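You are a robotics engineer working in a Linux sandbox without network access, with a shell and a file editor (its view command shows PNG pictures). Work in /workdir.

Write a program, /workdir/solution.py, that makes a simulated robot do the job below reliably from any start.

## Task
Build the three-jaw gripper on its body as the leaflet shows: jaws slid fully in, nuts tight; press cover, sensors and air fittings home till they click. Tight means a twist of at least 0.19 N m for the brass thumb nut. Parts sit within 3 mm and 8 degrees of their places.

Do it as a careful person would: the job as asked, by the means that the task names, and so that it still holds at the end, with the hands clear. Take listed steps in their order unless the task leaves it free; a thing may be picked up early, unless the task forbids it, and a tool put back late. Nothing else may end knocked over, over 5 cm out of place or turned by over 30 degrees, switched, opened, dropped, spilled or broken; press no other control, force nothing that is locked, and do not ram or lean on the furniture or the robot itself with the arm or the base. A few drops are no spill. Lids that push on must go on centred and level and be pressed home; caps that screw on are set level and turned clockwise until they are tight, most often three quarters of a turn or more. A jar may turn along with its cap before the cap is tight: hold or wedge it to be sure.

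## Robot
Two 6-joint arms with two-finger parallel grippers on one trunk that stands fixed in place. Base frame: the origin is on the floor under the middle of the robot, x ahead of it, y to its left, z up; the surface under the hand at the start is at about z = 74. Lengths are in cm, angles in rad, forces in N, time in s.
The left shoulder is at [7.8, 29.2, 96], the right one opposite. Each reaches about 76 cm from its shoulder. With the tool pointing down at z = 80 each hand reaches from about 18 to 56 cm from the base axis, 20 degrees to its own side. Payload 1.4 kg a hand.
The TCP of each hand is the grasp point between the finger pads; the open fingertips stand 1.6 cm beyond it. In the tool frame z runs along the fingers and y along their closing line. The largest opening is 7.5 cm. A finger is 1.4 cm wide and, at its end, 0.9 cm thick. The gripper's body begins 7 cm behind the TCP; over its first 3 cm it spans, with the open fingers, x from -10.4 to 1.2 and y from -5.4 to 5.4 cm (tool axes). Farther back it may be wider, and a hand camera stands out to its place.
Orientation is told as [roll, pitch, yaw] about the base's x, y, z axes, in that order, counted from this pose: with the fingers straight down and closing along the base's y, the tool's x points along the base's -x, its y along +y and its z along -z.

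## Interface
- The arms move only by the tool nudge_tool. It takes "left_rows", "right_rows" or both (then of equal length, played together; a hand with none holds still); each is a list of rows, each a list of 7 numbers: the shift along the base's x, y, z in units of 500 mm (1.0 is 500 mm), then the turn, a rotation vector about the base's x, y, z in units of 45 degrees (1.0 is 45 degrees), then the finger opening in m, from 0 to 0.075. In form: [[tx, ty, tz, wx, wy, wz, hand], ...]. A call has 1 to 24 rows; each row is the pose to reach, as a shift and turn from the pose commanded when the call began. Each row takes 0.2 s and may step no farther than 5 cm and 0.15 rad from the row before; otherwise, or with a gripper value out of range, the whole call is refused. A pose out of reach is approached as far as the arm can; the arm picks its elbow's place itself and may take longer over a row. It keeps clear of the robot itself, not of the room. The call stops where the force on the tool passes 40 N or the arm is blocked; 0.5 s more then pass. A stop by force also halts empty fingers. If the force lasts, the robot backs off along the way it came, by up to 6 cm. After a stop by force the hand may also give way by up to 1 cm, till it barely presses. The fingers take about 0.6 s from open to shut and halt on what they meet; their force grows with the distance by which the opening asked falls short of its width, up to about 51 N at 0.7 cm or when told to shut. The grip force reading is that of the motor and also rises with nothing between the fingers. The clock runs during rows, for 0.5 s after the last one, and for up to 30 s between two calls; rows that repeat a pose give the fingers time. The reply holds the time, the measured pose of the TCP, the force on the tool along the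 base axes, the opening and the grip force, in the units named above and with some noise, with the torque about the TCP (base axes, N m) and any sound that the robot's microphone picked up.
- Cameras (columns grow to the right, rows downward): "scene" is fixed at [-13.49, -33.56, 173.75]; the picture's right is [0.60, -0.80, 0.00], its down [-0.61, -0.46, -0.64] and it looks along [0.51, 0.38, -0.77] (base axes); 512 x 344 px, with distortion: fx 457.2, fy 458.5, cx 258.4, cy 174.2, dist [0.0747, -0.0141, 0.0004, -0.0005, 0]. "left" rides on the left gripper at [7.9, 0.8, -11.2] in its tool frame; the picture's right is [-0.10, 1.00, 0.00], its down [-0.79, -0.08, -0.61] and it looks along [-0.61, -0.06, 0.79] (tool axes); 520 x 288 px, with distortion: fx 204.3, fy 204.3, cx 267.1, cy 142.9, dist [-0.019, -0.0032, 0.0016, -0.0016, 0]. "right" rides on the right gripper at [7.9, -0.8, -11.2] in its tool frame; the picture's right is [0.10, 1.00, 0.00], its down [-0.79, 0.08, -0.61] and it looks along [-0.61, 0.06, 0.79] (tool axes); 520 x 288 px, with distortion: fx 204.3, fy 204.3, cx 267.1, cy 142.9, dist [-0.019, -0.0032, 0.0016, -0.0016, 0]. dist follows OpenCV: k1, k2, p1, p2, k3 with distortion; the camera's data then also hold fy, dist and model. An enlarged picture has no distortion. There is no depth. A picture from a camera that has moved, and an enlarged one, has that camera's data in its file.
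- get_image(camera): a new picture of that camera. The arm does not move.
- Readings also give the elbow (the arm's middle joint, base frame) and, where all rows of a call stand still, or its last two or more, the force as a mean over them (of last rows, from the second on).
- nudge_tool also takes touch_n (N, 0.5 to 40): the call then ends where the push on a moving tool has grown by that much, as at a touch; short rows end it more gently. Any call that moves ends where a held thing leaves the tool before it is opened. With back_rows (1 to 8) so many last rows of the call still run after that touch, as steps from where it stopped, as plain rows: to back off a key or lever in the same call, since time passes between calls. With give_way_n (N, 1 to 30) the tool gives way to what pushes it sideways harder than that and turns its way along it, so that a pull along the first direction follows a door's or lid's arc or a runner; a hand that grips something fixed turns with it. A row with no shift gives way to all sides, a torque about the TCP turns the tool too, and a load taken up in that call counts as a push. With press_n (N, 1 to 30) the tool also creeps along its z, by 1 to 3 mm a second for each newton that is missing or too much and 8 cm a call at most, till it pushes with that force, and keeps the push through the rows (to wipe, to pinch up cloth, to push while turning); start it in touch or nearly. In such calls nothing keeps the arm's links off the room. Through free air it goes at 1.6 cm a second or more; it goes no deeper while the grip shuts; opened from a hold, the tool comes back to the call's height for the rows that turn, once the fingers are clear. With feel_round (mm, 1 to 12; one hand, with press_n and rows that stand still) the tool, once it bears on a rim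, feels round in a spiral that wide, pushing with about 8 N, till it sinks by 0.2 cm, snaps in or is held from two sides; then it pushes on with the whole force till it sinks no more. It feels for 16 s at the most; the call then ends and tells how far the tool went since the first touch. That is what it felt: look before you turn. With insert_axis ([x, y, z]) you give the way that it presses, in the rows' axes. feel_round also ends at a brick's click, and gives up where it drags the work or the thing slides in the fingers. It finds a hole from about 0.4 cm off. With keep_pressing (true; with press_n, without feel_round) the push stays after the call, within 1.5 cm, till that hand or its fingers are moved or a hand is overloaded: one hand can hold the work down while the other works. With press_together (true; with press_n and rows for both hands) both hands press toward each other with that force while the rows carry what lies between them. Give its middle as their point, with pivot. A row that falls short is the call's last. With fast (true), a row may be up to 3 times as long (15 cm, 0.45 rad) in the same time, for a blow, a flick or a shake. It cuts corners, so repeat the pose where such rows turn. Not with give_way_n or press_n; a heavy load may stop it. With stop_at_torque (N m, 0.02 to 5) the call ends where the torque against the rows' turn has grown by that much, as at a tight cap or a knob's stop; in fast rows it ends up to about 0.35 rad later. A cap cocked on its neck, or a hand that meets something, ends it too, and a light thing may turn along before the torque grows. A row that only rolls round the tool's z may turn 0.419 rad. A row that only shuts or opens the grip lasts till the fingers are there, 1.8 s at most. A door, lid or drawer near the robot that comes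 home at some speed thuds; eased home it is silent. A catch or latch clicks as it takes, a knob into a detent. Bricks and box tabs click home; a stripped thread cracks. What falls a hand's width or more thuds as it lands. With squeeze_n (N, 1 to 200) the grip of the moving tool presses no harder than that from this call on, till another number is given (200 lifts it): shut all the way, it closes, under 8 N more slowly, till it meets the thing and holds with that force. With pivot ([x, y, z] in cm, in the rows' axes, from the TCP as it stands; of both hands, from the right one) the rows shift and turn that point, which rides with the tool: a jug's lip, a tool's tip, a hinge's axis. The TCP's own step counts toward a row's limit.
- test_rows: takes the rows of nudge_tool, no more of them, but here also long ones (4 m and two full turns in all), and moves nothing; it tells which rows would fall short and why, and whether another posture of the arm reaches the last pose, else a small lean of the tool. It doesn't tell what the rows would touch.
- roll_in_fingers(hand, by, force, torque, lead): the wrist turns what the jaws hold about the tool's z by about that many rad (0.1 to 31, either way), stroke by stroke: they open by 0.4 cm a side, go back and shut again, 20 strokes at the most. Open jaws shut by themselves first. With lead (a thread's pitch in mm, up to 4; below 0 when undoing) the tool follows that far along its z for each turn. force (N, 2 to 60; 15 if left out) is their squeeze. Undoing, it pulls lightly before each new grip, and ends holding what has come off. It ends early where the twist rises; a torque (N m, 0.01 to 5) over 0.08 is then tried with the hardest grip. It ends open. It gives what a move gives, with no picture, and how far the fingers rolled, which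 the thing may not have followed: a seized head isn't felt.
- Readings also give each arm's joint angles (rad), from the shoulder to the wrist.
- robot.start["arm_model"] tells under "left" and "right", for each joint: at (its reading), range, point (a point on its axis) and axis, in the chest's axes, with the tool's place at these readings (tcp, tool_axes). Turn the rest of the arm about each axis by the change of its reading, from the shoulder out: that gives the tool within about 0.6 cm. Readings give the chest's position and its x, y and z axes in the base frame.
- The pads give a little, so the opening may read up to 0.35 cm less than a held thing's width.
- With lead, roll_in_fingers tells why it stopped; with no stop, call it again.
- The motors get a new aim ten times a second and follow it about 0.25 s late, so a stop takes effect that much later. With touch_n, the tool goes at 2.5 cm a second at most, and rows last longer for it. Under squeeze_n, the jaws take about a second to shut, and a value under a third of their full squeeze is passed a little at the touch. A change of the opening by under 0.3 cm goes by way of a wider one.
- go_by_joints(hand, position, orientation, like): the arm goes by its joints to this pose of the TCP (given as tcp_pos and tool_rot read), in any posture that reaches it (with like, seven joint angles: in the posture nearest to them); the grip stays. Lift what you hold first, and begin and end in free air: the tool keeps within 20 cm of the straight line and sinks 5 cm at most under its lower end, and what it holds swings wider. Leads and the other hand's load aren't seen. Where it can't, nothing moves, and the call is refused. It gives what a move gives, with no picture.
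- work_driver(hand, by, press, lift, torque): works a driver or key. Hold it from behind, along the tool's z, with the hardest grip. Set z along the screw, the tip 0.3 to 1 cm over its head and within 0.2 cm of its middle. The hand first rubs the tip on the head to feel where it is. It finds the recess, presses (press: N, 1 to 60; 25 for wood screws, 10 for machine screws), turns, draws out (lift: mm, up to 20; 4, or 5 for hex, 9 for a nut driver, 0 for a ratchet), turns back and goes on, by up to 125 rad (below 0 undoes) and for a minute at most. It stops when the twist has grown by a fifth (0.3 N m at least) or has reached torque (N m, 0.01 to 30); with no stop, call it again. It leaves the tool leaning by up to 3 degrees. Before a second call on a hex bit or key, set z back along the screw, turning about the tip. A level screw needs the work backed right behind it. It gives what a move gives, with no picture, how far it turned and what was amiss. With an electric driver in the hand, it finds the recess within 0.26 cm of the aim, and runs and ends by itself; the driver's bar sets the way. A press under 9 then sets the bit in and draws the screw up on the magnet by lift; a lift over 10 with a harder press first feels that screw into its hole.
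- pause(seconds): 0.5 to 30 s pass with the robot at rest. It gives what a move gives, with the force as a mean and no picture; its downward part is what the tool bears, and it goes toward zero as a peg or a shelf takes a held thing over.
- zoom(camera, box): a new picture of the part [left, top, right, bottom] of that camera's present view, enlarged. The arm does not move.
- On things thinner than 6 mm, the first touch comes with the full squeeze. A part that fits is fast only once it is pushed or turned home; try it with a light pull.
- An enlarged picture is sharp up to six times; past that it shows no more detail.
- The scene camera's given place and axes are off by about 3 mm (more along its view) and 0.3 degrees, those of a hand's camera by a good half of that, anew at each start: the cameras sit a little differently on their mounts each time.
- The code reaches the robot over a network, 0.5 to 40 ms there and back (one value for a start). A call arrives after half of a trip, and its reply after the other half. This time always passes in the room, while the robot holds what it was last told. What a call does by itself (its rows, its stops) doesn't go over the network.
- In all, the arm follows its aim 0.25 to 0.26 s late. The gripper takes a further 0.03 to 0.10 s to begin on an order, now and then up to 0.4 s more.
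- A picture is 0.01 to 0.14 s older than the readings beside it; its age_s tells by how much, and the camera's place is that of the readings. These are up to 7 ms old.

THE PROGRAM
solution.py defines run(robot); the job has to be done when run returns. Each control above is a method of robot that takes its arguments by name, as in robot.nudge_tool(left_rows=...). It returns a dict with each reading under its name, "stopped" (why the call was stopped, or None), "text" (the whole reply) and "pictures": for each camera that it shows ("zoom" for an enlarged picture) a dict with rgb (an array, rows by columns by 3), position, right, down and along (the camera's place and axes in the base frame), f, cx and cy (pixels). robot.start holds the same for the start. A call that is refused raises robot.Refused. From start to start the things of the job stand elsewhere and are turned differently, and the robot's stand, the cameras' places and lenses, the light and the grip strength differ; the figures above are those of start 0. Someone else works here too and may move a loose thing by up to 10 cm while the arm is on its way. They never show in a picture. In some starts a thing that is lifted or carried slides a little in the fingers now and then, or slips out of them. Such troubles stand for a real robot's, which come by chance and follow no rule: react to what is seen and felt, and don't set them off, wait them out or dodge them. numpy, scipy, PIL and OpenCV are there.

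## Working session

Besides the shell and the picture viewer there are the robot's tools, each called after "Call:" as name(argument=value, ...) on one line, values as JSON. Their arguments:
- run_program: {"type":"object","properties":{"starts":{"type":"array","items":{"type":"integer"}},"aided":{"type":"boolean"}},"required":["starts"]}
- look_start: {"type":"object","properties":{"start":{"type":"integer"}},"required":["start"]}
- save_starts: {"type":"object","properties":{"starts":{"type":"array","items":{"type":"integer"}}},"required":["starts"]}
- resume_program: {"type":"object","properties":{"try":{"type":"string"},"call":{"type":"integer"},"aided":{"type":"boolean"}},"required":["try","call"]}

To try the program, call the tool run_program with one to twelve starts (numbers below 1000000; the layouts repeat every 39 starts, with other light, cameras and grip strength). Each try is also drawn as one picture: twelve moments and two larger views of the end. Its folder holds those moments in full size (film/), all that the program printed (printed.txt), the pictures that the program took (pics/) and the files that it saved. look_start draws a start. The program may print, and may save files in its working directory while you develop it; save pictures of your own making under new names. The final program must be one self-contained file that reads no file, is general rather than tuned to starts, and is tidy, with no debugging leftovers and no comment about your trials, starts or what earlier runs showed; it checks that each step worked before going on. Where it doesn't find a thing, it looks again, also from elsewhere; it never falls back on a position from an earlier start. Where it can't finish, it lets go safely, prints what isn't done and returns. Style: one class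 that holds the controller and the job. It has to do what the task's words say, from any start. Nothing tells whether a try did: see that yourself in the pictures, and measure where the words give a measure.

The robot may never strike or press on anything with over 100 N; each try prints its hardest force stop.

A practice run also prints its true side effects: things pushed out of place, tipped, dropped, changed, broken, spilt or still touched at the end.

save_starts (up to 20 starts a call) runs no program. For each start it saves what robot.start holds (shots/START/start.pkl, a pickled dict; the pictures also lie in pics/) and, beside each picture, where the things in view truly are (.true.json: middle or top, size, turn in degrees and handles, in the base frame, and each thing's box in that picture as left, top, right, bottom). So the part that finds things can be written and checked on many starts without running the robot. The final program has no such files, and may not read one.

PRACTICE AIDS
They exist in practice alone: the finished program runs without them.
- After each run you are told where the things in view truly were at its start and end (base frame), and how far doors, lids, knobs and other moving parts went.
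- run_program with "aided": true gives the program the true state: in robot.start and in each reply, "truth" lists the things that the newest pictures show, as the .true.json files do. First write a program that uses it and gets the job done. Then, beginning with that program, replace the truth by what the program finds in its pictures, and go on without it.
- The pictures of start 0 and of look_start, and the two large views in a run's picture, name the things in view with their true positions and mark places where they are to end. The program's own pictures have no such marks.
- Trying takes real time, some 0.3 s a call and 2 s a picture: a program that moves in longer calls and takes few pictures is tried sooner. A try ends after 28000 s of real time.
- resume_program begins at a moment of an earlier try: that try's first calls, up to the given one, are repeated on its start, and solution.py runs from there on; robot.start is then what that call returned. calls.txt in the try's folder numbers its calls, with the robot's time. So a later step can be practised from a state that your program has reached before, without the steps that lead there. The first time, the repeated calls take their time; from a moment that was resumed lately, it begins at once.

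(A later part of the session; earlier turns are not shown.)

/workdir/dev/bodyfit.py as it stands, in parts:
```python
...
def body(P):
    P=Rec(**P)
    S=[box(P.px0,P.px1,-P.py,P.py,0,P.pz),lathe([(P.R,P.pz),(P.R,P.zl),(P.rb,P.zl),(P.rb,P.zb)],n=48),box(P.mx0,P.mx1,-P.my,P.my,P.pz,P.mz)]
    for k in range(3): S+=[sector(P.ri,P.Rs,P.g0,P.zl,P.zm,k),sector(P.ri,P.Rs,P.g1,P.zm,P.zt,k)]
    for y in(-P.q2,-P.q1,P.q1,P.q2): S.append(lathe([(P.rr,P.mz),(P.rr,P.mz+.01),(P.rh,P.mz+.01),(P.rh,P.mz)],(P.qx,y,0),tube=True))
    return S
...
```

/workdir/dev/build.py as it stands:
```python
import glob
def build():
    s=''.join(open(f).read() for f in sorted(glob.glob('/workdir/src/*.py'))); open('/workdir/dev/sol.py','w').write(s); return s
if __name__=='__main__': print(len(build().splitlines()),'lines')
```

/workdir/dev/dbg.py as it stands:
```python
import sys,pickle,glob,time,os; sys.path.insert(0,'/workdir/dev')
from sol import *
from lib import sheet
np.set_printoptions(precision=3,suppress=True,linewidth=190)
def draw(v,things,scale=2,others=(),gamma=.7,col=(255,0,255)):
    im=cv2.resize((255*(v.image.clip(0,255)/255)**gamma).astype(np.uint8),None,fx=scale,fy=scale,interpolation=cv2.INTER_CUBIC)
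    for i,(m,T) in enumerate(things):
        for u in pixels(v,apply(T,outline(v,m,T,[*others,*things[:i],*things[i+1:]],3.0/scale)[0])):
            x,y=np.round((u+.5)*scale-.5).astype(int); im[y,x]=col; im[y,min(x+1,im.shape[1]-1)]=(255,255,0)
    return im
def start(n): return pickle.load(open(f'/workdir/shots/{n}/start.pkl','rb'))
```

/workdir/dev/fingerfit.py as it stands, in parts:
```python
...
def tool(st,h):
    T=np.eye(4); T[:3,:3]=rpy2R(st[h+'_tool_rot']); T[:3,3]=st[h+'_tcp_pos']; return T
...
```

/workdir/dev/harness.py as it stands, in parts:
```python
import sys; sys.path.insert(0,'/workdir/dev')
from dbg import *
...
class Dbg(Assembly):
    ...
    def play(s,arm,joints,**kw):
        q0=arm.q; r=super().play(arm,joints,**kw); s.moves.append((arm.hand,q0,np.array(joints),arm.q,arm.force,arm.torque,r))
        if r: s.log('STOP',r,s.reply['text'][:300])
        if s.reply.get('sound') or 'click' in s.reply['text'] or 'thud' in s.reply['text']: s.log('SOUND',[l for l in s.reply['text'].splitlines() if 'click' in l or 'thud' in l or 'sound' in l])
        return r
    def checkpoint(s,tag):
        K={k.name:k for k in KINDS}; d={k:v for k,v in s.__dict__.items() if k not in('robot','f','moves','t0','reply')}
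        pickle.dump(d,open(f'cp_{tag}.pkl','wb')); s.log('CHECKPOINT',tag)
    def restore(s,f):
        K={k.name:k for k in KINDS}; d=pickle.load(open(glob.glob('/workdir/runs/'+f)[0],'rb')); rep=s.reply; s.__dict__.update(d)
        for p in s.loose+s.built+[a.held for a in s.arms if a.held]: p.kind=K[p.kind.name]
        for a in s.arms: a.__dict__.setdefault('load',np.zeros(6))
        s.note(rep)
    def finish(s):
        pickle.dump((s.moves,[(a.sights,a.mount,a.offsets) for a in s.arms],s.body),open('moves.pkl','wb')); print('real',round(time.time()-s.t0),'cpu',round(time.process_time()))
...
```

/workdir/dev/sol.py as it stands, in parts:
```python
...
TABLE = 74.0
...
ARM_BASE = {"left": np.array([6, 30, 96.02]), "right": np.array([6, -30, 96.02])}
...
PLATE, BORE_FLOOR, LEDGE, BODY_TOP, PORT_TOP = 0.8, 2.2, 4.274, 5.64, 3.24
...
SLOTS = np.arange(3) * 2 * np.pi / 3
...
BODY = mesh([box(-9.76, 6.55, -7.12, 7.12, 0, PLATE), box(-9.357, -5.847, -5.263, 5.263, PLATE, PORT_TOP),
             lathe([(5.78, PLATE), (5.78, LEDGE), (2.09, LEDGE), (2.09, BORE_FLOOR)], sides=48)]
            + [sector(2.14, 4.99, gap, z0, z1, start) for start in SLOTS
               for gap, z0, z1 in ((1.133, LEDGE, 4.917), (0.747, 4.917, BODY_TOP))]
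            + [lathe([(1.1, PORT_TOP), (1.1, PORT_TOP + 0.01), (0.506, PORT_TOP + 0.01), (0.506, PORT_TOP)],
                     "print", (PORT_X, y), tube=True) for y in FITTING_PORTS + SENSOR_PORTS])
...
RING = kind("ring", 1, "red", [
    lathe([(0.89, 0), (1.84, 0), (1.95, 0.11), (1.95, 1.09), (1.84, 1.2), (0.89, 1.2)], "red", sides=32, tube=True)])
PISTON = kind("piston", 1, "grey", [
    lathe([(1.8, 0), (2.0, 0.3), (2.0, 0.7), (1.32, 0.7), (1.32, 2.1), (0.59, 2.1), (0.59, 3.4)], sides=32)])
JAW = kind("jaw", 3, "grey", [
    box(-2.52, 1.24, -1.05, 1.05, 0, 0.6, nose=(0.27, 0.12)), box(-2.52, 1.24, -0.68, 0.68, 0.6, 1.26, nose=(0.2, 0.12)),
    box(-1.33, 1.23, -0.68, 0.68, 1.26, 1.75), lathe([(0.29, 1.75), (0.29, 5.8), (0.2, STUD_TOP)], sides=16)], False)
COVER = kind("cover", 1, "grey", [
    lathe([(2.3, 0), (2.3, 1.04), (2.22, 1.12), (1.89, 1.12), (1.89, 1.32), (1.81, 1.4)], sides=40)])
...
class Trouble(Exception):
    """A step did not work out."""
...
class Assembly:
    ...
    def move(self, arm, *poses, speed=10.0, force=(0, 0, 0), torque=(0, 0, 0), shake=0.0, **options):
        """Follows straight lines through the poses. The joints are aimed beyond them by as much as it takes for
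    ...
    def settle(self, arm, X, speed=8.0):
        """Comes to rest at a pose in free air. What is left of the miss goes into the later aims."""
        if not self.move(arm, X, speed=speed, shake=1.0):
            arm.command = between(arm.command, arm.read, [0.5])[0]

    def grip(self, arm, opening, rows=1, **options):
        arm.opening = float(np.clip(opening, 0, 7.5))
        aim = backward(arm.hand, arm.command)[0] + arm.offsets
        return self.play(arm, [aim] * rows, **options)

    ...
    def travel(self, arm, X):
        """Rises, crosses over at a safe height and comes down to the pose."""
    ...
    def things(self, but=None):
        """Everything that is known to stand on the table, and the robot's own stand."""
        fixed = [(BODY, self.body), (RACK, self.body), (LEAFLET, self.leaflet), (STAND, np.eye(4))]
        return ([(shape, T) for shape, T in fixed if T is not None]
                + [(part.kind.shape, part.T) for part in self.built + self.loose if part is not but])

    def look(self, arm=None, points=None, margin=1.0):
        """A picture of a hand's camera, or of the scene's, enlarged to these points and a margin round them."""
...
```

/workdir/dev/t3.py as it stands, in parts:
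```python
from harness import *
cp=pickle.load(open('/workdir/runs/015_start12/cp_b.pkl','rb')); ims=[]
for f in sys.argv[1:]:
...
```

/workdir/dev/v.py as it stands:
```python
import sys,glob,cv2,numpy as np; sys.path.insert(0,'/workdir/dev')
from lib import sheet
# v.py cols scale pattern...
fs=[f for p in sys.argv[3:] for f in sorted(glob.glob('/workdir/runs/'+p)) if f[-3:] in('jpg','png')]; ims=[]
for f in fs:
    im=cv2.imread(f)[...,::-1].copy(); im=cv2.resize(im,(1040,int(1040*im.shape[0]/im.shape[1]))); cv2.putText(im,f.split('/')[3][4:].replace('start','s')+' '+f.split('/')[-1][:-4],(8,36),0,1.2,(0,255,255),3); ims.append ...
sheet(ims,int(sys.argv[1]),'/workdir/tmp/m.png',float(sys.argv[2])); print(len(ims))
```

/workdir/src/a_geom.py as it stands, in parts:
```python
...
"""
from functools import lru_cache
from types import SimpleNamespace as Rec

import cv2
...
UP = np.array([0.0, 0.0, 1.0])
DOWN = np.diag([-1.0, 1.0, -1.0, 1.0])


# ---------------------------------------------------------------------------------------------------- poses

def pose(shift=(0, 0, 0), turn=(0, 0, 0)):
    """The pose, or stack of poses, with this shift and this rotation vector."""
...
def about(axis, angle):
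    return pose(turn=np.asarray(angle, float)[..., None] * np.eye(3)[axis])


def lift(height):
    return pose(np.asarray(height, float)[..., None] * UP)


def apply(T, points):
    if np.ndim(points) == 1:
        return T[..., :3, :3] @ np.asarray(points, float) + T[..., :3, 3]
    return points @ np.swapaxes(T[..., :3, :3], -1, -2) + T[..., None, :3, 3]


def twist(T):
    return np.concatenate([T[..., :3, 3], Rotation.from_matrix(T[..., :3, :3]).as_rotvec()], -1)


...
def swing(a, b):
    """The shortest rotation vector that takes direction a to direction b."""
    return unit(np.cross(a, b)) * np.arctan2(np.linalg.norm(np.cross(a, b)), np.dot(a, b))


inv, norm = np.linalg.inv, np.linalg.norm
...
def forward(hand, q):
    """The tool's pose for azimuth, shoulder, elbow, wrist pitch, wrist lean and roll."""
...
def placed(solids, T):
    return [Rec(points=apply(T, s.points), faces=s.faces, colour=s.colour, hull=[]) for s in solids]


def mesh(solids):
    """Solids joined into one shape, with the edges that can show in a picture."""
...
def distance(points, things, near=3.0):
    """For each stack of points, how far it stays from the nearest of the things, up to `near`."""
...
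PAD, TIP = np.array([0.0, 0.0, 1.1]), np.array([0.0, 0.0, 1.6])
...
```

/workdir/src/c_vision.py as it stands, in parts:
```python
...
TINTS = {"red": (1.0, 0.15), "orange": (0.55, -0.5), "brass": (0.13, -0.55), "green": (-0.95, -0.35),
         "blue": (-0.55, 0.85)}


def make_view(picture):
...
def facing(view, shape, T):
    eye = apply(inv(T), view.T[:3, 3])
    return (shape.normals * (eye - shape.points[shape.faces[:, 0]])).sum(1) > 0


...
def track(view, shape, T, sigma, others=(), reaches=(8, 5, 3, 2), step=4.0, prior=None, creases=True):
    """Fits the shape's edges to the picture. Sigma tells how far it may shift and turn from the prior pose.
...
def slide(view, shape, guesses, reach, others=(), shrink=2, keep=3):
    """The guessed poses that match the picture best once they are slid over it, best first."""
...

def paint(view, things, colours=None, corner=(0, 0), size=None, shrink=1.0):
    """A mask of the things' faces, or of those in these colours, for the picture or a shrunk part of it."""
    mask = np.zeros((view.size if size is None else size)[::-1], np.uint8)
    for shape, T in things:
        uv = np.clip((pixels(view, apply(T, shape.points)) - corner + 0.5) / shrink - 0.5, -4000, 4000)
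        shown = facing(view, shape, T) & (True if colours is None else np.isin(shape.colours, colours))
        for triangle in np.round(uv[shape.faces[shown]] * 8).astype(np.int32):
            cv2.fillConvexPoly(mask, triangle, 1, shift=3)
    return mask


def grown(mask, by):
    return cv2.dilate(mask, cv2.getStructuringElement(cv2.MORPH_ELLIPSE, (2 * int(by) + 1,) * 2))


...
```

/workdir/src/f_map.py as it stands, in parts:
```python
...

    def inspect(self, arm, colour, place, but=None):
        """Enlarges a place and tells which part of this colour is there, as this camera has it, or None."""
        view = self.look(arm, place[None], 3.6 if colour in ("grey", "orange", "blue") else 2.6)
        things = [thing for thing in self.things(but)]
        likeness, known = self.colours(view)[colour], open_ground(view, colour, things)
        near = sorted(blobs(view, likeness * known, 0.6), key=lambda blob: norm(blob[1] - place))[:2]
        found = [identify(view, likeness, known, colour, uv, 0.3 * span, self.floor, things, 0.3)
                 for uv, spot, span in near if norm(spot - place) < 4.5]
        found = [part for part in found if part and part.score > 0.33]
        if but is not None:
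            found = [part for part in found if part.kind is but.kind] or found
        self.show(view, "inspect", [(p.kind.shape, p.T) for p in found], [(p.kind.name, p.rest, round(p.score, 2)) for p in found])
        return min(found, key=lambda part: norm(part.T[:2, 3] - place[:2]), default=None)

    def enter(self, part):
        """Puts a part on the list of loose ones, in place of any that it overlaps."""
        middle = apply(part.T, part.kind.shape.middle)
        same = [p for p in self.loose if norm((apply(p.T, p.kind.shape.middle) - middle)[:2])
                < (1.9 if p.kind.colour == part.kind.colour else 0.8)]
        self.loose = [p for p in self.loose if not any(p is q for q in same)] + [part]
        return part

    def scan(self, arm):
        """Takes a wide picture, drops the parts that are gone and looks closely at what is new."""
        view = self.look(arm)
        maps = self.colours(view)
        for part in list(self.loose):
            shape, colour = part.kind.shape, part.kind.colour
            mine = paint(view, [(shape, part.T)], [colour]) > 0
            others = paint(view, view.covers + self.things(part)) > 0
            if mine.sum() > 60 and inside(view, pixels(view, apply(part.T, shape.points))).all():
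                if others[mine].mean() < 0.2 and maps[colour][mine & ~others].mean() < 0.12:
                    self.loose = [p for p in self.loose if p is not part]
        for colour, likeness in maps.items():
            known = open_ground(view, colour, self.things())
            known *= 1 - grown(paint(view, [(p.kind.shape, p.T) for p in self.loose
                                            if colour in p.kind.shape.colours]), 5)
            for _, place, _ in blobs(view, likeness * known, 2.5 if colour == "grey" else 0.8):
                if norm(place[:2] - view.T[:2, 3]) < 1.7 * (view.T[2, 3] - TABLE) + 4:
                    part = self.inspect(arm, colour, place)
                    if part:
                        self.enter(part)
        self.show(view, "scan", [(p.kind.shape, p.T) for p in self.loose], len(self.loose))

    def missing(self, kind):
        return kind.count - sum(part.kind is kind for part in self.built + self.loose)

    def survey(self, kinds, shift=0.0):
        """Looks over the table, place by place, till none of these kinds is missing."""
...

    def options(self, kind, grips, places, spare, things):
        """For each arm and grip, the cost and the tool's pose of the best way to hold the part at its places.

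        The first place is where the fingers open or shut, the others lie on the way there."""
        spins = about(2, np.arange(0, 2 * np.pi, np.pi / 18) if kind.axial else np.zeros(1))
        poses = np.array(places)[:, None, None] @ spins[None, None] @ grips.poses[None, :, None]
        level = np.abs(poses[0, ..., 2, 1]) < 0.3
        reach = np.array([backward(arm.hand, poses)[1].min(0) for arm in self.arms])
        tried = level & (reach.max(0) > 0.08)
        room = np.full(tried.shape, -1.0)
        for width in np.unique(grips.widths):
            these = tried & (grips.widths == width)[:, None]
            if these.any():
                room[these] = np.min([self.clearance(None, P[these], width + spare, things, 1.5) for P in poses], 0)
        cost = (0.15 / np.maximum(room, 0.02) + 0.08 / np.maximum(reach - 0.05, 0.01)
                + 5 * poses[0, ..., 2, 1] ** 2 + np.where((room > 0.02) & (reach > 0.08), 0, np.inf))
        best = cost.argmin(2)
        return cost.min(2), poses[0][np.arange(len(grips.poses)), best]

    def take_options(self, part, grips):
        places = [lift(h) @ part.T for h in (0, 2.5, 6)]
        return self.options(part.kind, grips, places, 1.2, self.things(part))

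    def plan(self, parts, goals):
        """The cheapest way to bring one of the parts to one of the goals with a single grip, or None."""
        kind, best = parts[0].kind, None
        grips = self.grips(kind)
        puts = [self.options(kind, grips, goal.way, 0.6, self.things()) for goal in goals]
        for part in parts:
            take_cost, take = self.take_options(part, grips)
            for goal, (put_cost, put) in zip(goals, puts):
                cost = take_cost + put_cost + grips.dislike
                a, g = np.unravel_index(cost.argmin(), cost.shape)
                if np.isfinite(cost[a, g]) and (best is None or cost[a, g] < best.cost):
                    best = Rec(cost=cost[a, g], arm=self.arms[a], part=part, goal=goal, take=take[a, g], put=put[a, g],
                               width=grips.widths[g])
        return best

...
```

View /workdir/tmp/m.png

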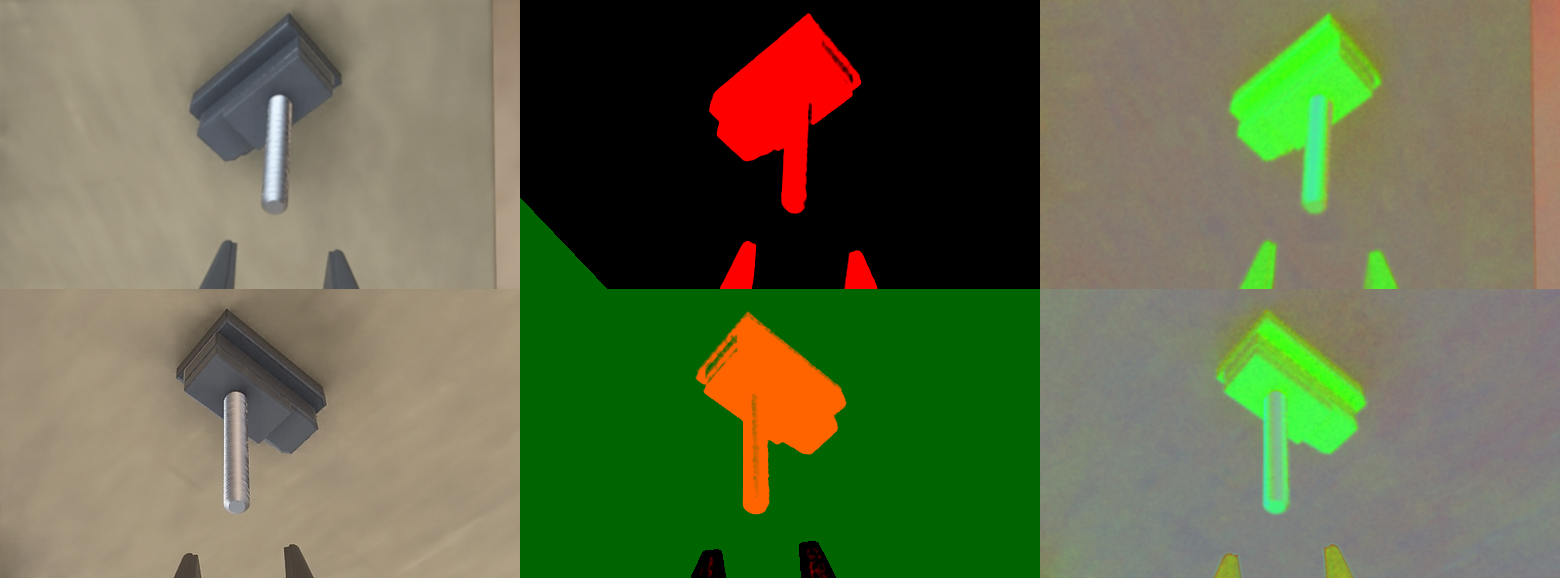

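```bash
cd /workdir && python3 - <<'E'
p='src/c_vision.py'; s=open(p).read()
a=s.index('def paint('); b=s.index('def grown(')
s=s[:a]+'''def clipped(polygon):
    """The part of a polygon, in a camera's frame, that lies in front of the camera."""
    for side in FIELD:
        corners = [(a, b, a @ side, b @ side) for a, b in zip(polygon, np.roll(polygon, -1, 0))]
        polygon = np.reshape([p for a, b, u, v in corners
                              for p in [a] * int(u > 0) + [a + (b - a) * u / (u - v + 1e-12)] * int(u * v < 0)], (-1, 3))
    return polygon


def paint(view, things, colours=None, corner=(0, 0), size=None, shrink=1.0):
    """A mask of the things' faces, or of those in these colours, for the picture or a shrunk part of it."""
    def project(local):
        uv = local[..., :2] / np.maximum(local[..., 2:], 1e-3) * view.K[(0, 1), (0, 1)] + view.K[:2, 2]
        return np.round(((uv - corner + 0.5) / shrink - 0.5) * 8).astype(np.int32)

    mask = np.zeros((view.size if size is None else size)[::-1], np.uint8)
    for shape, T in things:
        shown = facing(view, shape, T) & (True if colours is None else np.isin(shape.colours, colours))
        triangles = apply(inv(view.T) @ T, shape.points)[shape.faces[shown]]
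        within = triangles @ FIELD.T > 0
        whole = within.all((1, 2))
        cut = [project(clipped(triangle)) for triangle in triangles[within.any(1).all(1) & ~whole]]
        for polygon in [*project(triangles[whole]), *filter(len, cut)]:
            cv2.fillConvexPoly(mask, polygon, 1, shift=3)
    return mask


'''+s[b:]
s=s.replace('''         "blue": (-0.55, 0.85)}
''','''         "blue": (-0.55, 0.85)}
FIELD = np.array([(1, 0, 2.0), (-1, 0, 2.0), (0, 1, 2.0), (0, -1, 2.0)])
''')
open(p,'w').write(s)

p='src/f_map.py'; s=open(p).read()
a=s.index('    def plan(self'); 
s=s[:a]+'''    def plan(self, parts, goals, now=None):
        """The cheapest way to bring one of the parts to one of the goals with a single grip, or None.

        With `now`, a plan that is under way, staying near its pose is preferred."""
        kind, best = parts[0].kind, None
        grips = self.grips(kind)
        puts = [self.options(kind, grips, goal.way, 0.6) for goal in goals]
        for part in parts:
            take_cost, take = self.options(kind, grips, [lift(h) @ part.T for h in (0, 2.5, 6)], 1.2, part, now)
            for goal, (put_cost, put) in zip(goals, puts):
                cost = take_cost + put_cost + grips.dislike
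                a, g = np.unravel_index(cost.argmin(), cost.shape)
                if np.isfinite(cost[a, g]) and (best is None or cost[a, g] < best.cost):
                    best = Rec(cost=cost[a, g], arm=self.arms[a], part=part, goal=goal, take=take[a, g], put=put[a, g],
                               width=grips.widths[g])
        return best

    # ---- taking

    def approach(self, plan):
        """Brings the hand over the plan's part and looks at it from there. Returns the plan that then holds."""
        kind = plan.part.kind
        for _ in range(4):
            arm, part = plan.arm, plan.part
            top = apply(part.T, kind.shape.points)[:, 2].max()
            hover = lift(max(5.0, top + 3.4 - plan.take[2, 3])) @ plan.take
            arm.opening = min(plan.width + 1.2, 7.5)
            self.travel(arm, hover)
            self.scan(arm)
            middle = apply(part.T, kind.shape.middle)
            listed = min((p for p in self.loose if p.kind is kind), default=None,
                         key=lambda p: norm(apply(p.T, kind.shape.middle) - middle))
            if listed is None or norm(apply(listed.T, kind.shape.middle) - middle) > 12:
                raise Trouble(f"the {kind.name} is no longer where it was")
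            self.loose.remove(listed)
            part = self.inspect(arm, kind.colour, apply(listed.T, kind.shape.middle), kind)
            if part is None or self.enter(part).kind is not kind:
                raise Trouble(f"the {kind.name} is not recognised from close by")
            plan = self.plan([part], [plan.goal], plan)
            if plan is None:
                raise Trouble(f"the {kind.name} cannot be gripped as planned")
            above = lift(hover[2, 3] - plan.take[2, 3]) @ plan.take
            away = twist(inv(hover) @ above)
            if plan.arm is arm and norm(away[:3]) < 3 and norm(away[3:]) < 0.5:
                arm.opening = min(plan.width + 1.2, 7.5)
                self.move(arm, above)
                return plan
        raise Trouble(f"no steady view of the {kind.name}")

    def take(self, plan):
        """Grips the plan's part and lifts it. Returns the plan that it came to."""
        plan = self.approach(plan)
        arm, part, kind = plan.arm, plan.part, plan.part.kind
        self.move(arm, lift(1.0) @ plan.take, speed=6)
        for _ in range(3):
            self.settle(arm, plan.take)
            miss = apply(arm.tool, PAD) - apply(plan.take, PAD)
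            self.log("take", kind.name, arm.hand, "miss", miss, "pitch", np.degrees(np.arcsin(-plan.take[2, 0])), plan.cost)
            if norm(miss) < 0.2:
                break
        view = self.look(arm, apply(part.T, kind.shape.points), 0.5)
        T, support = track(view, kind.shape, part.T, (0.1, 0.1, 0.03, 0.01, 0.01, 0.05), self.things(part),
                           (16, 10, 6, 4, 3, 2))
        self.show(view, "between", [(kind.shape, T)], support, twist(inv(part.T) @ T))
        self.loose.remove(part)
        if support < 0.3:
            raise Trouble(f"the {kind.name} has been moved")
        held = inv(arm.tool) @ T
        self.grip(arm, 0, 2, squeeze_n=200)
        self.log("gripped", arm.width, plan.width, self.reply[arm.hand + "_finger_force"], apply(arm.tool, PAD) - apply(plan.take, PAD))
        if not -0.45 < arm.width - plan.width < 0.2:
            raise Trouble(f"the fingers did not close on the {kind.name}")
        pinch = apply(inv(part.T) @ plan.take, PAD)
        held = pose((0, -apply(held, pinch)[1], 0)) @ held
        arm.held = Rec(kind=kind, T=held, prior=held, width=plan.width, pinch=pinch)
        self.move(arm, lift(5) @ plan.take)
        return plan

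    def measure_held(self, arm):
        """Finds the part between the fingers afresh."""
        held, shape = arm.held, arm.held.kind.shape
        if arm.width < held.width - 0.45:
            arm.held = None
            raise Trouble(f"the {held.kind.name} has slipped out of the fingers")
        T = arm.tool @ held.T
        view = self.look(arm, apply(T, shape.points), 0.5)
        others = self.things()
        at_pinch = pose(held.pinch)
        guesses = [T @ at_pinch @ pose(turn=a * inv(held.T)[:3, 1]) @ inv(at_pinch) for a in (0, -0.12, 0.12)]
        sigma = (0.15, 0.15, 0.15, 0.05, 0.05, 0.1)
        fits = [track(view, shape, G, sigma, others, (10, 7, 4, 3, 2))
                for G in [T] + slide(view, shape, guesses, 60, others, keep=2)]
        T, support = max(fits, key=lambda fit: fit[1])
        self.show(view, "held", [(shape, T)], support, twist(inv(arm.tool) @ T @ inv(held.T)), apply(inv(arm.tool) @ T, held.pinch))
        held.T = inv(arm.tool) @ T
        return support

    def holding_at(self, arm, place):
        """The tool's pose that brings the held part to a place; a round part keeps its turn."""
        now = forward(arm.hand, arm.aim) @ arm.held.T
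        if arm.held.kind.axial:
            place = pose(place[:3, 3]) @ pose(turn=swing(now[:3, 2], place[:3, 2])) @ pose(-now[:3, 3]) @ now
        return place @ inv(arm.held.T)

    def carry(self, arm, *places, **options):
        return self.move(arm, *[self.holding_at(arm, place) for place in places], **options)

    def off(self, arm, place, point=(0, 0, 0)):
        """How far a point of the held part is from where it is to be, along the place's axes."""
        return apply(inv(place) @ arm.tool @ arm.held.T, np.array(point, float)) - point

    def let_go(self, arm, spare=0.6):
        self.grip(arm, arm.held.width + spare, 2)
        arm.held = None

    def show(self, *a):
        pass

    def log(self, *a):
        pass

'''
s=s.replace('''    def take_options(self, part, grips):
        places = [lift(h) @ part.T for h in (0, 2.5, 6)]
        return self.options(part.kind, grips, places, 1.2, self.things(part))

''','')
s=s.replace("def options(self, kind, grips, places, spare, things):","def options(self, kind, grips, places, spare, part=None, now=None):")
s=s.replace("        spins = about(2, np.arange(0, 2 * np.pi, np.pi / 18)","        things = self.things(part)\n        spins = about(2, np.arange(0, 2 * np.pi, np.pi / 18)")
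s=s.replace('''        best = cost.argmin(2)
''','''        if now:
            cost += 0.2 * norm(poses[0, ..., :3, :3] - now.take[:3, :3], axis=(2, 3))
            cost[[arm is not now.arm for arm in self.arms]] += 1
        best = cost.argmin(2)
''')
s=s.replace('''def inspect(self, arm, colour, place, but=None):''','''def inspect(self, arm, colour, place, expected=None):''')
s=s.replace('''        things = [thing for thing in self.things(but)]
''','''        things = self.things()
''')
s=s.replace('''        if but is not None:
            found = [part for part in found if part.kind is but.kind] or found
''','''        found = [part for part in found if part.kind is expected] or found
''')
s=s.replace("self.loose = [p for p in self.loose if not any(p is q for q in same)] + [part]","self.loose = [p for p in self.loose if p not in same] + [part]")
s=s.replace("self.loose = [p for p in self.loose if p is not part]","self.loose.remove(part)")
open(p,'w').write(s)

p='src/a_geom.py'; s=open(p).read()
s=s.replace("from types import SimpleNamespace as Rec\n","")
s=s.replace('''DOWN = np.diag([-1.0, 1.0, -1.0, 1.0])
''','''DOWN = np.diag([-1.0, 1.0, -1.0, 1.0])
''')
s=s.replace("from functools import lru_cache\n","from functools import lru_cache\nfrom types import SimpleNamespace\n")
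s=s.replace('''

# ---------------------------------------------------------------------------------------------------- poses''','''Rec = type("Rec", (SimpleNamespace,), {"__eq__": object.__eq__, "__ne__": object.__ne__, "__hash__": object.__hash__})


# ---------------------------------------------------------------------------------------------------- poses''')
open(p,'w').write(s)
p='dev/harness.py'; s=open(p).read()
s=s.replace("        for p in s.loose+s.built+","        s.loose=[Rec(**p.__dict__) for p in s.loose]; s.built=[Rec(**p.__dict__) for p in s.built]\n        for p in s.loose+s.built+")
s=s.replace("""        if s.reply.get('sound') or 'click' in s.reply['text'] or 'thud' in s.reply['text']: s.log('SOUND',[l for l in s.reply['text'].splitlines() if 'click' in l or 'thud' in l or 'sound' in l])
""","""        odd=[l for l in s.reply['text'].splitlines() if not l.startswith(('t:','left','right','chest','stopped'))]
        if odd: s.log('SOUND',odd,[k for k in s.reply if not k.startswith(('left','right','chest'))])
""").replace("s.reply['text'][:300])","'')")
open(p,'w').write(s)
E
cat > src/g_skills.py <<'E'
    # ---- putting parts in

    def goal(self, kind, seat, entry=0.0, release=0.0, slot=None):
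        """A place on the body. Entry is the height over the seat at which the part meets its hole or stud."""
        way = [self.body @ lift(h) @ seat for h in (release, (release + entry) / 2, entry + 0.5, entry + 3)]
        return Rec(kind=kind, seat=seat, entry=entry, release=release, slot=slot, way=way)

    def joined(self, parts):
        """These built parts as solids in the body's frame."""
        return [s for p in parts for s in placed(p.kind.shape.solids, p.goal.seat)]

    def sight(self, arm, goal, height=None):
        """Looks at a goal. Returns the view, and the body's and the goal's seat's pose as this view has them."""
        height = goal.entry if height is None else height
        view = self.look(arm, apply(self.body @ goal.seat, np.array([(0, 0, 0), (0, 0, height)])), 3.5)
        if arm.held:
            view.covers.append((arm.held.kind.shape, arm.tool @ arm.held.T))
        others = [(p.kind.shape, p.T) for p in self.loose + self.built]
        B, support = track(view, BODY, slide(view, BODY, [self.body], 36, others)[0], (0.3, 0.3, 0.3, 0.01, 0.01, 0.01),
                           others, (8, 5, 3, 2, 2))
        self.show(view, "body", [(BODY, B)], support, twist(inv(self.body) @ B))
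        if support < 0.45:
            raise Trouble("the body is not seen well")
        stack = [p for p in self.built if goal.slot is not None and p.goal.slot == goal.slot]
        if not stack:
            return view, B, B @ goal.seat
        foot = stack[0].goal.seat
        shape = mesh(placed(self.joined(stack), inv(foot)))
        others = [(BODY, B)] + [(p.kind.shape, B @ inv(self.body) @ p.T) for p in self.loose + self.built if p not in stack]
        fits = [track(view, shape, B @ foot @ pose((x, 0, 0)), (0.3, 0.05, 0.02, 0.003, 0.003, 0.01), others,
                      (6, 4, 3, 2), 3) for x in (0, 0.25, 0.5, 0.9)]
        T, support = max(fits, key=lambda fit: fit[1])
        self.show(view, "stack", [(shape, T)], support, twist(inv(B @ foot) @ T))
        return view, B, T @ inv(foot) @ goal.seat

    def line_up(self, arm, goal, over):
        """Measures the held part and its seat, and comes to rest with the part at this pose from the seat."""
        self.measure_held(arm)
        seat = self.sight(arm, goal)[2]
        self.settle(arm, self.holding_at(arm, seat @ over))
        self.measure_held(arm)
        return self.sight(arm, goal)[2]

    def enter_hole(self, arm, goal):
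        """Dips the held part at its hole or stud, at slightly different spots, till it sinks. Returns the seat."""
        for _ in range(3):
            seat, shift = self.line_up(arm, goal, lift(goal.entry + 0.7)), np.zeros(3)
            for k in range(6):
                top = seat @ pose(shift) @ lift(goal.entry)
                self.carry(arm, top @ lift(0.7), top @ lift(-0.7), speed=1.5)
                off = self.off(arm, seat @ lift(goal.entry))
                self.log("dip", k, off, arm.force)
                if off[2] < -0.38:
                    return seat
                shift[:2] -= 0.6 * off[:2]
            self.carry(arm, seat @ lift(goal.entry + 2.0), speed=4)
        raise Trouble(f"the {goal.kind.name} does not go in")
E
python3 dev/build.py; cat > solution.py <<'E'
import sys; sys.path.insert(0,'/workdir/dev')
from harness import *
def fetch(s,kind,goals):
    for _ in range(4):
        if s.missing(kind)>0 and not any(p.kind is kind for p in s.loose): s.survey([kind],3.)
        plan=s.plan([p for p in s.loose if p.kind is kind],goals); s.log('plan',plan and (plan.cost,plan.arm.hand))
        try: plan=s.take(plan); break
        except Trouble as e: s.log('TROUBLE',e)
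    arm=plan.arm; s.travel(arm,plan.goal.way[-1]@inv(plan.goal.way[0])@plan.put); return arm,plan.goal
def done(s,arm,g):
    s.move(arm,lift(5)@arm.tool); v,B,seat=s.sight(arm,g,2)
    T,sup=track(v,g.kind.shape,seat,(.2,.2,.2,.03,.03,.05),[(BODY,B)]+[(p.kind.shape,B@p.goal.seat) for p in s.built],(14,10,6,4,3,2)); s.show(v,'done',[(g.kind.shape,T)],sup,twist(inv(B@g.seat)@T))
    s.built.append(Rec(kind=g.kind,T=s.body@g.seat,goal=g))
def jaw(s,goals):
    arm,g=fetch(s,JAW,goals); seat=s.line_up(arm,g,pose((4,0,.7))); nose=(-2.52,0,0); at=lambda x,y=0,z=0:seat@pose((x,y,z))
    def rep(t): s.log(t,'nose',s.off(arm,seat,nose),'rot',twist(inv(seat)@arm.tool@arm.held.T)[3:],'F',seat[:3,:3].T@arm.force)
    sh=np.zeros(3)
    for k in range(4):
        s.carry(arm,at(4-sh[0],-sh[1],.7),at(4-sh[0],-sh[1],-.2),speed=1.5); rep('land')
        o=s.off(arm,at(4),nose); sh+=.6*o
        if abs(o[1])<.1 and abs(o[0])<.25: break
    for x in (3,1.5,-.2): s.carry(arm,at(x,0,-.1),speed=1.5); rep(x)
    s.carry(arm,at(0),force=seat[:3,:3]@(-2,0,0)); rep('2N')
    s.carry(arm,at(-.3)); rep('0N'); s.let_go(arm,1.); done(s,arm,g); goals.remove(g)
def run(robot):
    s=Dbg(robot); s.restore('015_start12/cp_b.pkl')
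    s.built=[Rec(kind=k,T=s.body@lift(z),goal=s.goal(k,lift(z))) for k,z in((RING,2.2),(PISTON,3.4))]
    try:
        goals=[s.goal(JAW,about(2,a)@pose((3.84,0,LEDGE)),slot=k) for k,a in enumerate(SLOTS)]
        for g in goals: g.way=[s.body@g.seat@pose((x,0,h)) for x,h in((0,0),(2,0),(4,0),(4,3))]
        for _ in range(3): jaw(s,goals)
        s.checkpoint('c')
        arm,g=fetch(s,COVER,[s.goal(COVER,lift(BODY_TOP),1.16)])
        seat=s.enter_hole(arm,g)
        for f in (0,3,6,10,15,20,25):
            s.carry(arm,seat@lift(max(0,s.off(arm,seat)[2]-.3)),force=(0,0,-f),speed=2); s.log(f,s.off(arm,seat),arm.force)
        s.measure_held(arm); s.carry(arm,seat); s.let_go(arm); done(s,arm,g); s.checkpoint('d')
    except Exception: traceback.print_exc(file=sys.stdout)
    s.finish()
E
```

```text
1181 lines
```

Call:
resume_program(try="015_start12", call=151)

```text
start 12: the program ran to its end; ended at 273 s after 53 calls; force stops 0; side effects: none; picture: runs/020_start12/film.png
truly, at the start (base frame, cm): red buffer ring middle [35.5, 21.6, 74.6], turned 115.0 degrees; steel piston middle [38.9, 12.9, 75.7], turned 12.0 degrees; dark steel jaw middle [26.2, 7.2, 76.9], turned -152.0 degrees; blue stepped block middle [48.8, 32.1, 75.1], turned 33.0 degrees; green grip sleeve middle [42.3, -34.7, 75.1], turned 52.0 degrees; dark steel jaw middle [35.0, 47.5, 76.9], turned -175.0 degrees; blue stepped block middle [53.6, 12.6, 75.1], turned -51.0 degrees; green grip sleeve middle [63.9, -35.9, 75.1], turned 7.0 degrees; dark steel jaw middle [55.4, -0.7, 76.9], turned 147.0 degrees; blue stepped block middle [33.1, 34.1, 75.1], turned -12.0 degrees; green grip sleeve middle [54.5, -11.6, 75.1], turned -166.0 degrees; black round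 cover middle [23.5, -5.1, 74.7], turned 3.0 degrees; brass thumb nut middle [29.7, -36.6, 74.7], turned 12.0 degrees; brass thumb nut middle [38.0, -14.5, 74.7], turned 146.0 degrees; brass thumb nut middle [23.5, -24.8, 74.7], turned -152.0 degrees; orange sensor middle [42.4, -15.0, 76.7], turned -63.0 degrees
truly, at the end (base frame, cm): steel piston middle [44.0, 0.0, 79.1], turned 81.0 degrees; dark steel jaw middle [41.9, -3.7, 81.1], turned -120.0 degrees; blue stepped block middle [48.8, 32.1, 75.1], turned 33.0 degrees; green grip sleeve middle [42.3, -34.7, 75.1], turned 52.0 degrees; dark steel jaw middle [42.1, 3.3, 81.1], turned 120.0 degrees; blue stepped block middle [53.6, 12.6, 75.1], turned -51.0 degrees; green grip sleeve middle [63.9, -35.9, 75.1], turned 7.0 degrees; dark steel jaw middle [55.4, -0.7, 76.9], turned 147.0 degrees; blue stepped block middle [33.1, 34.1, 75.1], turned -12.0 degrees; green grip sleeve middle [54.5, -11.6, 75.1], turned -166.0 degrees; black round cover middle [23.5, -5.1, 74.7], turned 3.0 degrees; brass thumb nut middle [29.7, -36.6, 74.7], turned 12.0 degrees; brass thumb nut middle [38.0, -14.5, 74.7], turned 146.0 degrees; brass thumb nut middle [23.5, -24.8, 74.7], turned -152.0 degrees; orange sensor middle [42.4, -15.0, 76.7], turned -63.0 degrees; orange sensor middle [56.7, -25.8, 76.7], turned 136.0 degrees
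Traceback (most recent call last):
  File "solution.py", line 31, in run
    for _ in range(3): jaw(s,goals)
                       ~~~^^^^^^^^^
  File "solution.py", line 15, in jaw
    arm,g=fetch(s,JAW,goals); seat=s.line_up(arm,g,pose((4,0,.7))); nose=(-2.52,0,0); at=lambda x,y=0,z=0:seat@pose((x,y,z))
          ~~~~~^^^^^^^^^^^^^
  File "solution.py", line 7, in fetch
    try: plan=s.take(plan); break
              ~~~~~~^^^^^^
  File "/workdir/dev/sol.py", line 1055, in take
    plan = self.approach(plan)
  File "/workdir/dev/sol.py", line 1025, in approach
    kind = plan.part.kind
           ^^^^^^^^^
AttributeError: 'NoneType' object has no attribute 'part'
real 94 cpu 16
```

```bash
cd /workdir && cut -c1-160 runs/020_start12/log.txt | grep -v -e _scan -e 'inspect \[\]'; python3 dev/v.py 2 0.7 '020_start12/v/*done.jpg'
```

```text
[0 192s] plan (np.float64(0.5825371996607748), 'right')
[4 202s] v/096_inspect [('jaw', 0, 0.44)]
[7 209s] take jaw right miss [-0.021 -0.128 -0.106] pitch 12.325 0.583
[8 209s] v/097_between 0.575 [-0.062 -0.009  0.014  0.005 -0.001  0.012]
[9 210s] gripped 0.47 0.6 55.4 [-0.03  -0.118 -0.116]
[12 214s] v/098_held 0.515 [ 0.029  0.004 -0.108  0.004 -0.    -0.   ] [-0.183 -0.     0.913]
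[13 214s] v/099_body 0.582 [ 0.024  0.087 -0.061 -0.004  0.005  0.009]
[15 218s] v/100_held 0.45 [ 0.013 -0.003 -0.013 -0.001 -0.002  0.001] [-0.172 -0.003  0.9  ]
[16 218s] v/101_body 0.627 [-0.158  0.052 -0.086 -0.008  0.005  0.008]
[17 220s] land nose [ 4.007 -0.021 -0.123] rot [-0.001  0.001 -0.002] F [ 0.596 -0.017  1.294]
[18 221s] 3 nose [ 3.327 -0.163 -0.194] rot [-0.005 -0.006  0.001] F [ 5.381 -2.247 -1.154]
[19 223s] 1.5 nose [ 1.778 -0.169 -0.195] rot [-0.006 -0.004  0.003] F [ 6.138 -2.972 -0.562]
[20 225s] -0.2 nose [ 1.137 -0.197 -0.228] rot [-0.008 -0.038  0.001] F [11.031 -4.124 -0.411]
[21 226s] 2N nose [ 1.149 -0.029 -0.166] rot [-0.008 -0.033 -0.001] F [ 8.863 -3.959 -1.49 ]
[22 226s] 0N nose [ 1.164 -0.206 -0.252] rot [-0.008 -0.044  0.001] F [16.399 -5.924 -0.665]
[25 229s] v/102_body 0.596 [-0.054 -0.05  -0.016 -0.002  0.001  0.004]
[25 229s] v/103_done 0.187 [-0.068  0.062 -0.017 -0.012 -0.015  0.02 ]
[25 229s] plan (np.float64(0.6300466416314766), 'left')
[30 239s] v/106_inspect [('jaw', 0, 0.61)]
[33 247s] take jaw left miss [ 0.321 -0.229  0.008] pitch 11.608 0.639
[34 250s] take jaw left miss [ 0.227 -0.103 -0.024] pitch 11.608 0.639
[35 252s] take jaw left miss [ 0.005 -0.103  0.088] pitch 11.608 0.639
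[36 252s] v/107_between 0.756 [ 0.033 -0.038  0.009 -0.003 -0.     0.007]
[37 254s] gripped 0.47 0.6 54.8 [ 0.026 -0.099  0.095]
[40 259s] v/108_held 0.769 [ 0.008  0.018 -0.077 -0.001  0.006 -0.003] [0.141 0.019 1.077]
[41 259s] v/109_body 0.739 [-0.121  0.013 -0.073  0.001  0.007 -0.007]
[43 262s] v/110_held 0.743 [-0.02  -0.002  0.031  0.001  0.005  0.002] [0.127 0.016 1.107]
[44 262s] v/111_body 0.737 [-0.029  0.139 -0.061  0.001  0.005 -0.002]
[45 265s] land nose [ 4.123 -0.059 -0.243] rot [ 0.008 -0.003  0.003] F [0.522 1.095 1.794]
[46 266s] 3 nose [ 3.544  0.051 -0.201] rot [ 0.003 -0.012 -0.001] F [ 5.497  0.512 -0.223]
[47 268s] 1.5 nose [ 1.987  0.174 -0.179] rot [ 0.001 -0.015 -0.003] F [ 6.34   2.566 -0.434]
[48 270s] -0.2 nose [ 0.77   0.207 -0.235] rot [ 0.004 -0.03  -0.002] F [9.776 2.312 0.154]
[49 270s] 2N nose [ 0.699  0.102 -0.117] rot [ 0.005 -0.025 -0.001] F [ 4.297  1.435 -0.822]
[50 271s] 0N nose [ 0.756  0.209 -0.243] rot [ 0.003 -0.034 -0.004] F [11.308  3.962 -0.658]
[53 273s] v/112_body 0.758 [-0.083  0.036 -0.01   0.003  0.005 -0.002]
[53 273s] v/113_done 0.277 [-0.081 -0.089 -0.028 -0.009  0.016  0.008]
[53 273s] plan None
2
```

```bash
cd /workdir && python3 - <<'E'
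p='src/f_map.py'; s=open(p).read()
a=s.index('    def plan(self'); b=s.index('    # ---- taking')
s=s[:a]+'''    def spots(self, kind, rests, but):
        """Free places on the table where a part can be set down to be gripped anew."""
        x, y = np.mgrid[24:58:2.0, -30:31:2.0].reshape(2, -1)
        places = np.c_[x, y, 0 * x + TABLE + 1]
        merit = np.minimum(distance(places[:, None], self.things(but), 9.0), 0.7 * (x - 17))
        far = np.array([norm(places[:, :2] - base[:2], axis=1) for base in ARM_BASE.values()])
        both = merit - 0.4 * np.maximum(far.max(0) - 46, 0)
        chosen = {both.argmax(), np.where(norm(places - places[both.argmax()], axis=1) > 8, both, -99).argmax()}
        chosen |= {(merit - 0.2 * np.abs(reach - 40)).argmax() for reach in far}
        for place in (places[k] for k in chosen if merit[k] > 4):
            for rest in rests:
                for yaw in [0] if kind.axial and abs(rest[2, 2]) > 0.99 else np.arange(0, 2 * np.pi, np.pi / 4):
                    T = about(2, yaw) @ rest
                    T = pose((*(place - apply(T, kind.shape.middle))[:2], TABLE)) @ T
                    yield Rec(kind=kind, seat=None, way=[lift(h) @ T for h in (0, 2.5, 6)])

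    def plan(self, parts, goals, now=None):
        """The first leg of the cheapest way to bring one of the parts to one of the goals, or None.

        If one grip won't do, the way leads over free spots. With `now`, the plan under way, its pose is preferred."""
        kind = parts[0].kind
        grips = self.grips(kind)
        takes = [self.options(kind, grips, [lift(h) @ part.T for h in (0, 2.5, 6)], 1.2, part, now) for part in parts]
        ends = [Rec(goal=goal, options=self.options(kind, grips, goal.way, 0.6, parts[0] if now else None), onward=0.0)
                for goal in goals]
        for rests in ([], kind.rests[:1], kind.rests[1:]):
            ends += [Rec(goal=spot, options=self.options(kind, grips, spot.way, 1.2, parts[0]), onward=np.inf)
                     for spot in (self.spots(kind, rests, parts[0]) if rests else ())]
            for _ in range(3):
                onward = np.min([end.options[0] + end.onward for end in ends], 0) + grips.dislike
                for end in ends[len(goals):]:
                    end.onward = (end.options[0] + onward).min() + 2.5
            cost = np.array([[take[0] + end.options[0] + grips.dislike + end.onward for end in ends] for take in takes])
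            if cost.min() < 4 or now or (rests and cost.min() < 12):
                break
        p, e, a, g = np.unravel_index(cost.argmin(), cost.shape)
        if np.isfinite(cost.min()):
            return Rec(cost=cost.min(), arm=self.arms[a], part=parts[p], goal=ends[e].goal, width=grips.widths[g],
                       take=takes[p][1][a, g], put=ends[e].options[1][a, g])
        return None

'''+s[b:]
open(p,'w').write(s)
p='src/g_skills.py'; s=open(p).read()
s+='''
    def relax(self, arm):
        """Aims the joints where they are, so that the hand no longer pushes on anything."""
        self.move(arm, arm.tool)

    def set_down(self, arm, spot):
        self.measure_held(arm)
        self.settle(arm, self.holding_at(arm, lift(0.5) @ spot.way[0]))
        self.carry(arm, lift(-0.25) @ spot.way[0], speed=1.5)
        self.relax(arm)
        self.enter(Rec(kind=spot.kind, T=arm.tool @ arm.held.T))
        self.let_go(arm, 1.2)
        self.move(arm, lift(5) @ arm.tool, speed=6)

    def push_jaw(self, arm, seat):
        """Slides the held jaw on till it is home. The push is aimed at its foot, so that it doesn't tilt and jam."""
        inward = -seat[:3, 0]
        for k in range(8):
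            out = self.off(arm, seat)[0]
            last = out < 0.9
            self.carry(arm, seat @ pose((max(out - 1.5, 0), 0, 0)), speed=1.5, force=inward * (3 if last else 2),
                       shake=0.6 * (last or k > 3))
            self.log("push", self.off(arm, seat), twist(inv(seat) @ arm.tool @ arm.held.T)[3:], seat[:3, :3].T @ arm.force)
            if last and self.off(arm, seat)[0] < 0.1:
                break
        self.move(arm, arm.tool, force=inward * 1.5)
        self.move(arm, arm.tool, force=inward * 0.5)
        self.log("eased", self.off(arm, seat))

    def slide_jaw(self, arm, goal):
        seat, shift = self.line_up(arm, goal, pose((4, 0, 0.7))), np.zeros(3)
        for _ in range(5):
            mouth = seat @ pose(shift + (4, 0, 0))
            self.carry(arm, mouth @ lift(0.7), mouth @ lift(-0.2), speed=1.5)
            off = self.off(arm, seat @ pose((4, 0, 0)), (-2.5, 0, 0))
            self.log("land", off)
            if abs(off[1]) < 0.1 and abs(off[0]) < 0.25:
                break
            shift[:2] -= 0.6 * off[:2]
        self.carry(arm, seat @ pose((3.3, shift[1], 0)), speed=1.5, force=seat[:3, :3] @ (-1, 0, -1.5))
        self.push_jaw(arm, seat)
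        self.let_go(arm, 1.0)
'''
open(p,'w').write(s)
E
python3 dev/build.py; cat > solution.py <<'E'
import sys; sys.path.insert(0,'/workdir/dev')
from harness import *
def fetch(s,kind,goals):
    for _ in range(5):
        if s.missing(kind)>0 and not any(p.kind is kind for p in s.loose): s.survey([kind],3.)
        plan=s.plan([p for p in s.loose if p.kind is kind],goals); s.log('plan',plan and (plan.cost,plan.arm.hand,plan.goal.way[0][:3,3]))
        try: plan=s.take(plan)
        except Trouble as e: s.log('TROUBLE',e); continue
        arm=plan.arm; s.travel(arm,plan.goal.way[-1]@inv(plan.goal.way[0])@plan.put)
        if plan.goal.seat is not None: return arm,plan.goal
        s.set_down(arm,plan.goal)
def done(s,arm,g):
    s.move(arm,lift(5)@arm.tool); v,B,seat=s.sight(arm,g,2)
    T,sup=track(v,g.kind.shape,seat,(.2,.2,.2,.03,.03,.05),[(BODY,B)]+[(p.kind.shape,B@p.goal.seat) for p in s.built],(14,10,6,4,3,2)); s.show(v,'done',[(g.kind.shape,T)],sup,twist(inv(B@g.seat)@T))
    s.built.append(Rec(kind=g.kind,T=s.body@g.seat,goal=g))
def run(robot):
    s=Dbg(robot); s.restore('015_start12/cp_b.pkl')
    s.built=[Rec(kind=k,T=s.body@lift(z),goal=s.goal(k,lift(z))) for k,z in((RING,2.2),(PISTON,3.4))]
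    try:
        goals=[s.goal(JAW,about(2,a)@pose((3.84,0,LEDGE)),slot=k) for k,a in enumerate(SLOTS)]
        for g in goals: g.way=[s.body@g.seat@pose((x,0,h)) for x,h in((0,0),(2,0),(4,0),(4,3))]
        for _ in range(3):
            arm,g=fetch(s,JAW,goals); s.slide_jaw(arm,g); done(s,arm,g); goals.remove(g)
        s.checkpoint('c')
        arm,g=fetch(s,COVER,[s.goal(COVER,lift(BODY_TOP),1.16)])
        seat=s.enter_hole(arm,g)
        for f in (0,3,6,10,15,20,25):
            s.carry(arm,seat@lift(max(0,s.off(arm,seat)[2]-.3)),force=(0,0,-f),speed=2); s.log(f,s.off(arm,seat),arm.force)
        s.measure_held(arm); s.relax(arm); s.let_go(arm); done(s,arm,g); s.checkpoint('d')
    except Exception: traceback.print_exc(file=sys.stdout)
    s.finish()
E
cat > dev/lg.sh <<'E'
#!/bin/bash
# lg.sh run [from-line]
cut -c1-${W:-170} /workdir/runs/$1/log.txt | sed 's/np.float64//g; s/^\[\([0-9]*\) [0-9]*s\]/\1/; s/v\///' | grep -v -e _scan -e 'inspect \[\]' | tail -n +${2:-1}
E
chmod +x dev/lg.sh
```

```text
1247 lines
```

Call:
resume_program(try="015_start12", call=151)

```text
start 12: the program ran to its end; ended at 415 s after 131 calls; force stops 0; side effects: none; picture: runs/021_start12/film.png
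truly, at the start (base frame, cm): red buffer ring middle [35.5, 21.6, 74.6], turned 115.0 degrees; steel piston middle [38.9, 12.9, 75.7], turned 12.0 degrees; dark steel jaw middle [26.2, 7.2, 76.9], turned -152.0 degrees; blue stepped block middle [48.8, 32.1, 75.1], turned 33.0 degrees; green grip sleeve middle [42.3, -34.7, 75.1], turned 52.0 degrees; dark steel jaw middle [35.0, 47.5, 76.9], turned -175.0 degrees; blue stepped block middle [53.6, 12.6, 75.1], turned -51.0 degrees; green grip sleeve middle [63.9, -35.9, 75.1], turned 7.0 degrees; dark steel jaw middle [55.4, -0.7, 76.9], turned 147.0 degrees; blue stepped block middle [33.1, 34.1, 75.1], turned -12.0 degrees; green grip sleeve middle [54.5, -11.6, 75.1], turned -166.0 degrees; black round cover middle [23.5, -5.1, 74.7], turned 3.0 degrees; brass thumb nut middle [29.7, -36.6, 74.7], turned 12.0 degrees; brass thumb nut middle [38.0, -14.5, 74.7], turned 146.0 degrees; brass thumb nut middle [23.5, -24.8, 74.7], turned -152.0 degrees; orange sensor middle [42.4, -15.0, 76.7], turned -63.0 degrees
truly, at the end (base frame, cm): steel piston middle [44.0, 0.0, 79.1], turned 81.0 degrees; dark steel jaw middle [42.3, -2.9, 81.1], turned -120.0 degrees; blue stepped block middle [48.8, 32.1, 75.1], turned 33.0 degrees; green grip sleeve middle [42.3, -34.7, 75.1], turned 52.0 degrees; dark steel jaw middle [42.3, 2.8, 81.1], turned 119.0 degrees; blue stepped block middle [53.6, 12.6, 75.1], turned -51.0 degrees; green grip sleeve middle [63.9, -35.9, 75.1], turned 7.0 degrees; dark steel jaw middle [47.2, 0.0, 81.1], turned 0.0 degrees; blue stepped block middle [33.1, 34.1, 75.1], turned -12.0 degrees; green grip sleeve middle [54.5, -11.6, 75.1], turned -166.0 degrees; black round cover middle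 [23.5, -5.1, 74.7], turned 3.0 degrees; brass thumb nut middle [29.7, -36.6, 74.7], turned 12.0 degrees; brass thumb nut middle [38.0, -14.5, 74.7], turned 146.0 degrees; brass thumb nut middle [23.5, -24.8, 74.7], turned -152.0 degrees; orange sensor middle [42.4, -15.0, 76.7], turned -63.0 degrees; orange sensor middle [56.7, -25.8, 76.7], turned 136.0 degrees
Traceback (most recent call last):
  File "solution.py", line 25, in run
    arm,g=fetch(s,COVER,[s.goal(COVER,lift(BODY_TOP),1.16)])
    ^^^^^
TypeError: cannot unpack non-iterable NoneType object
real 297 cpu 53
```

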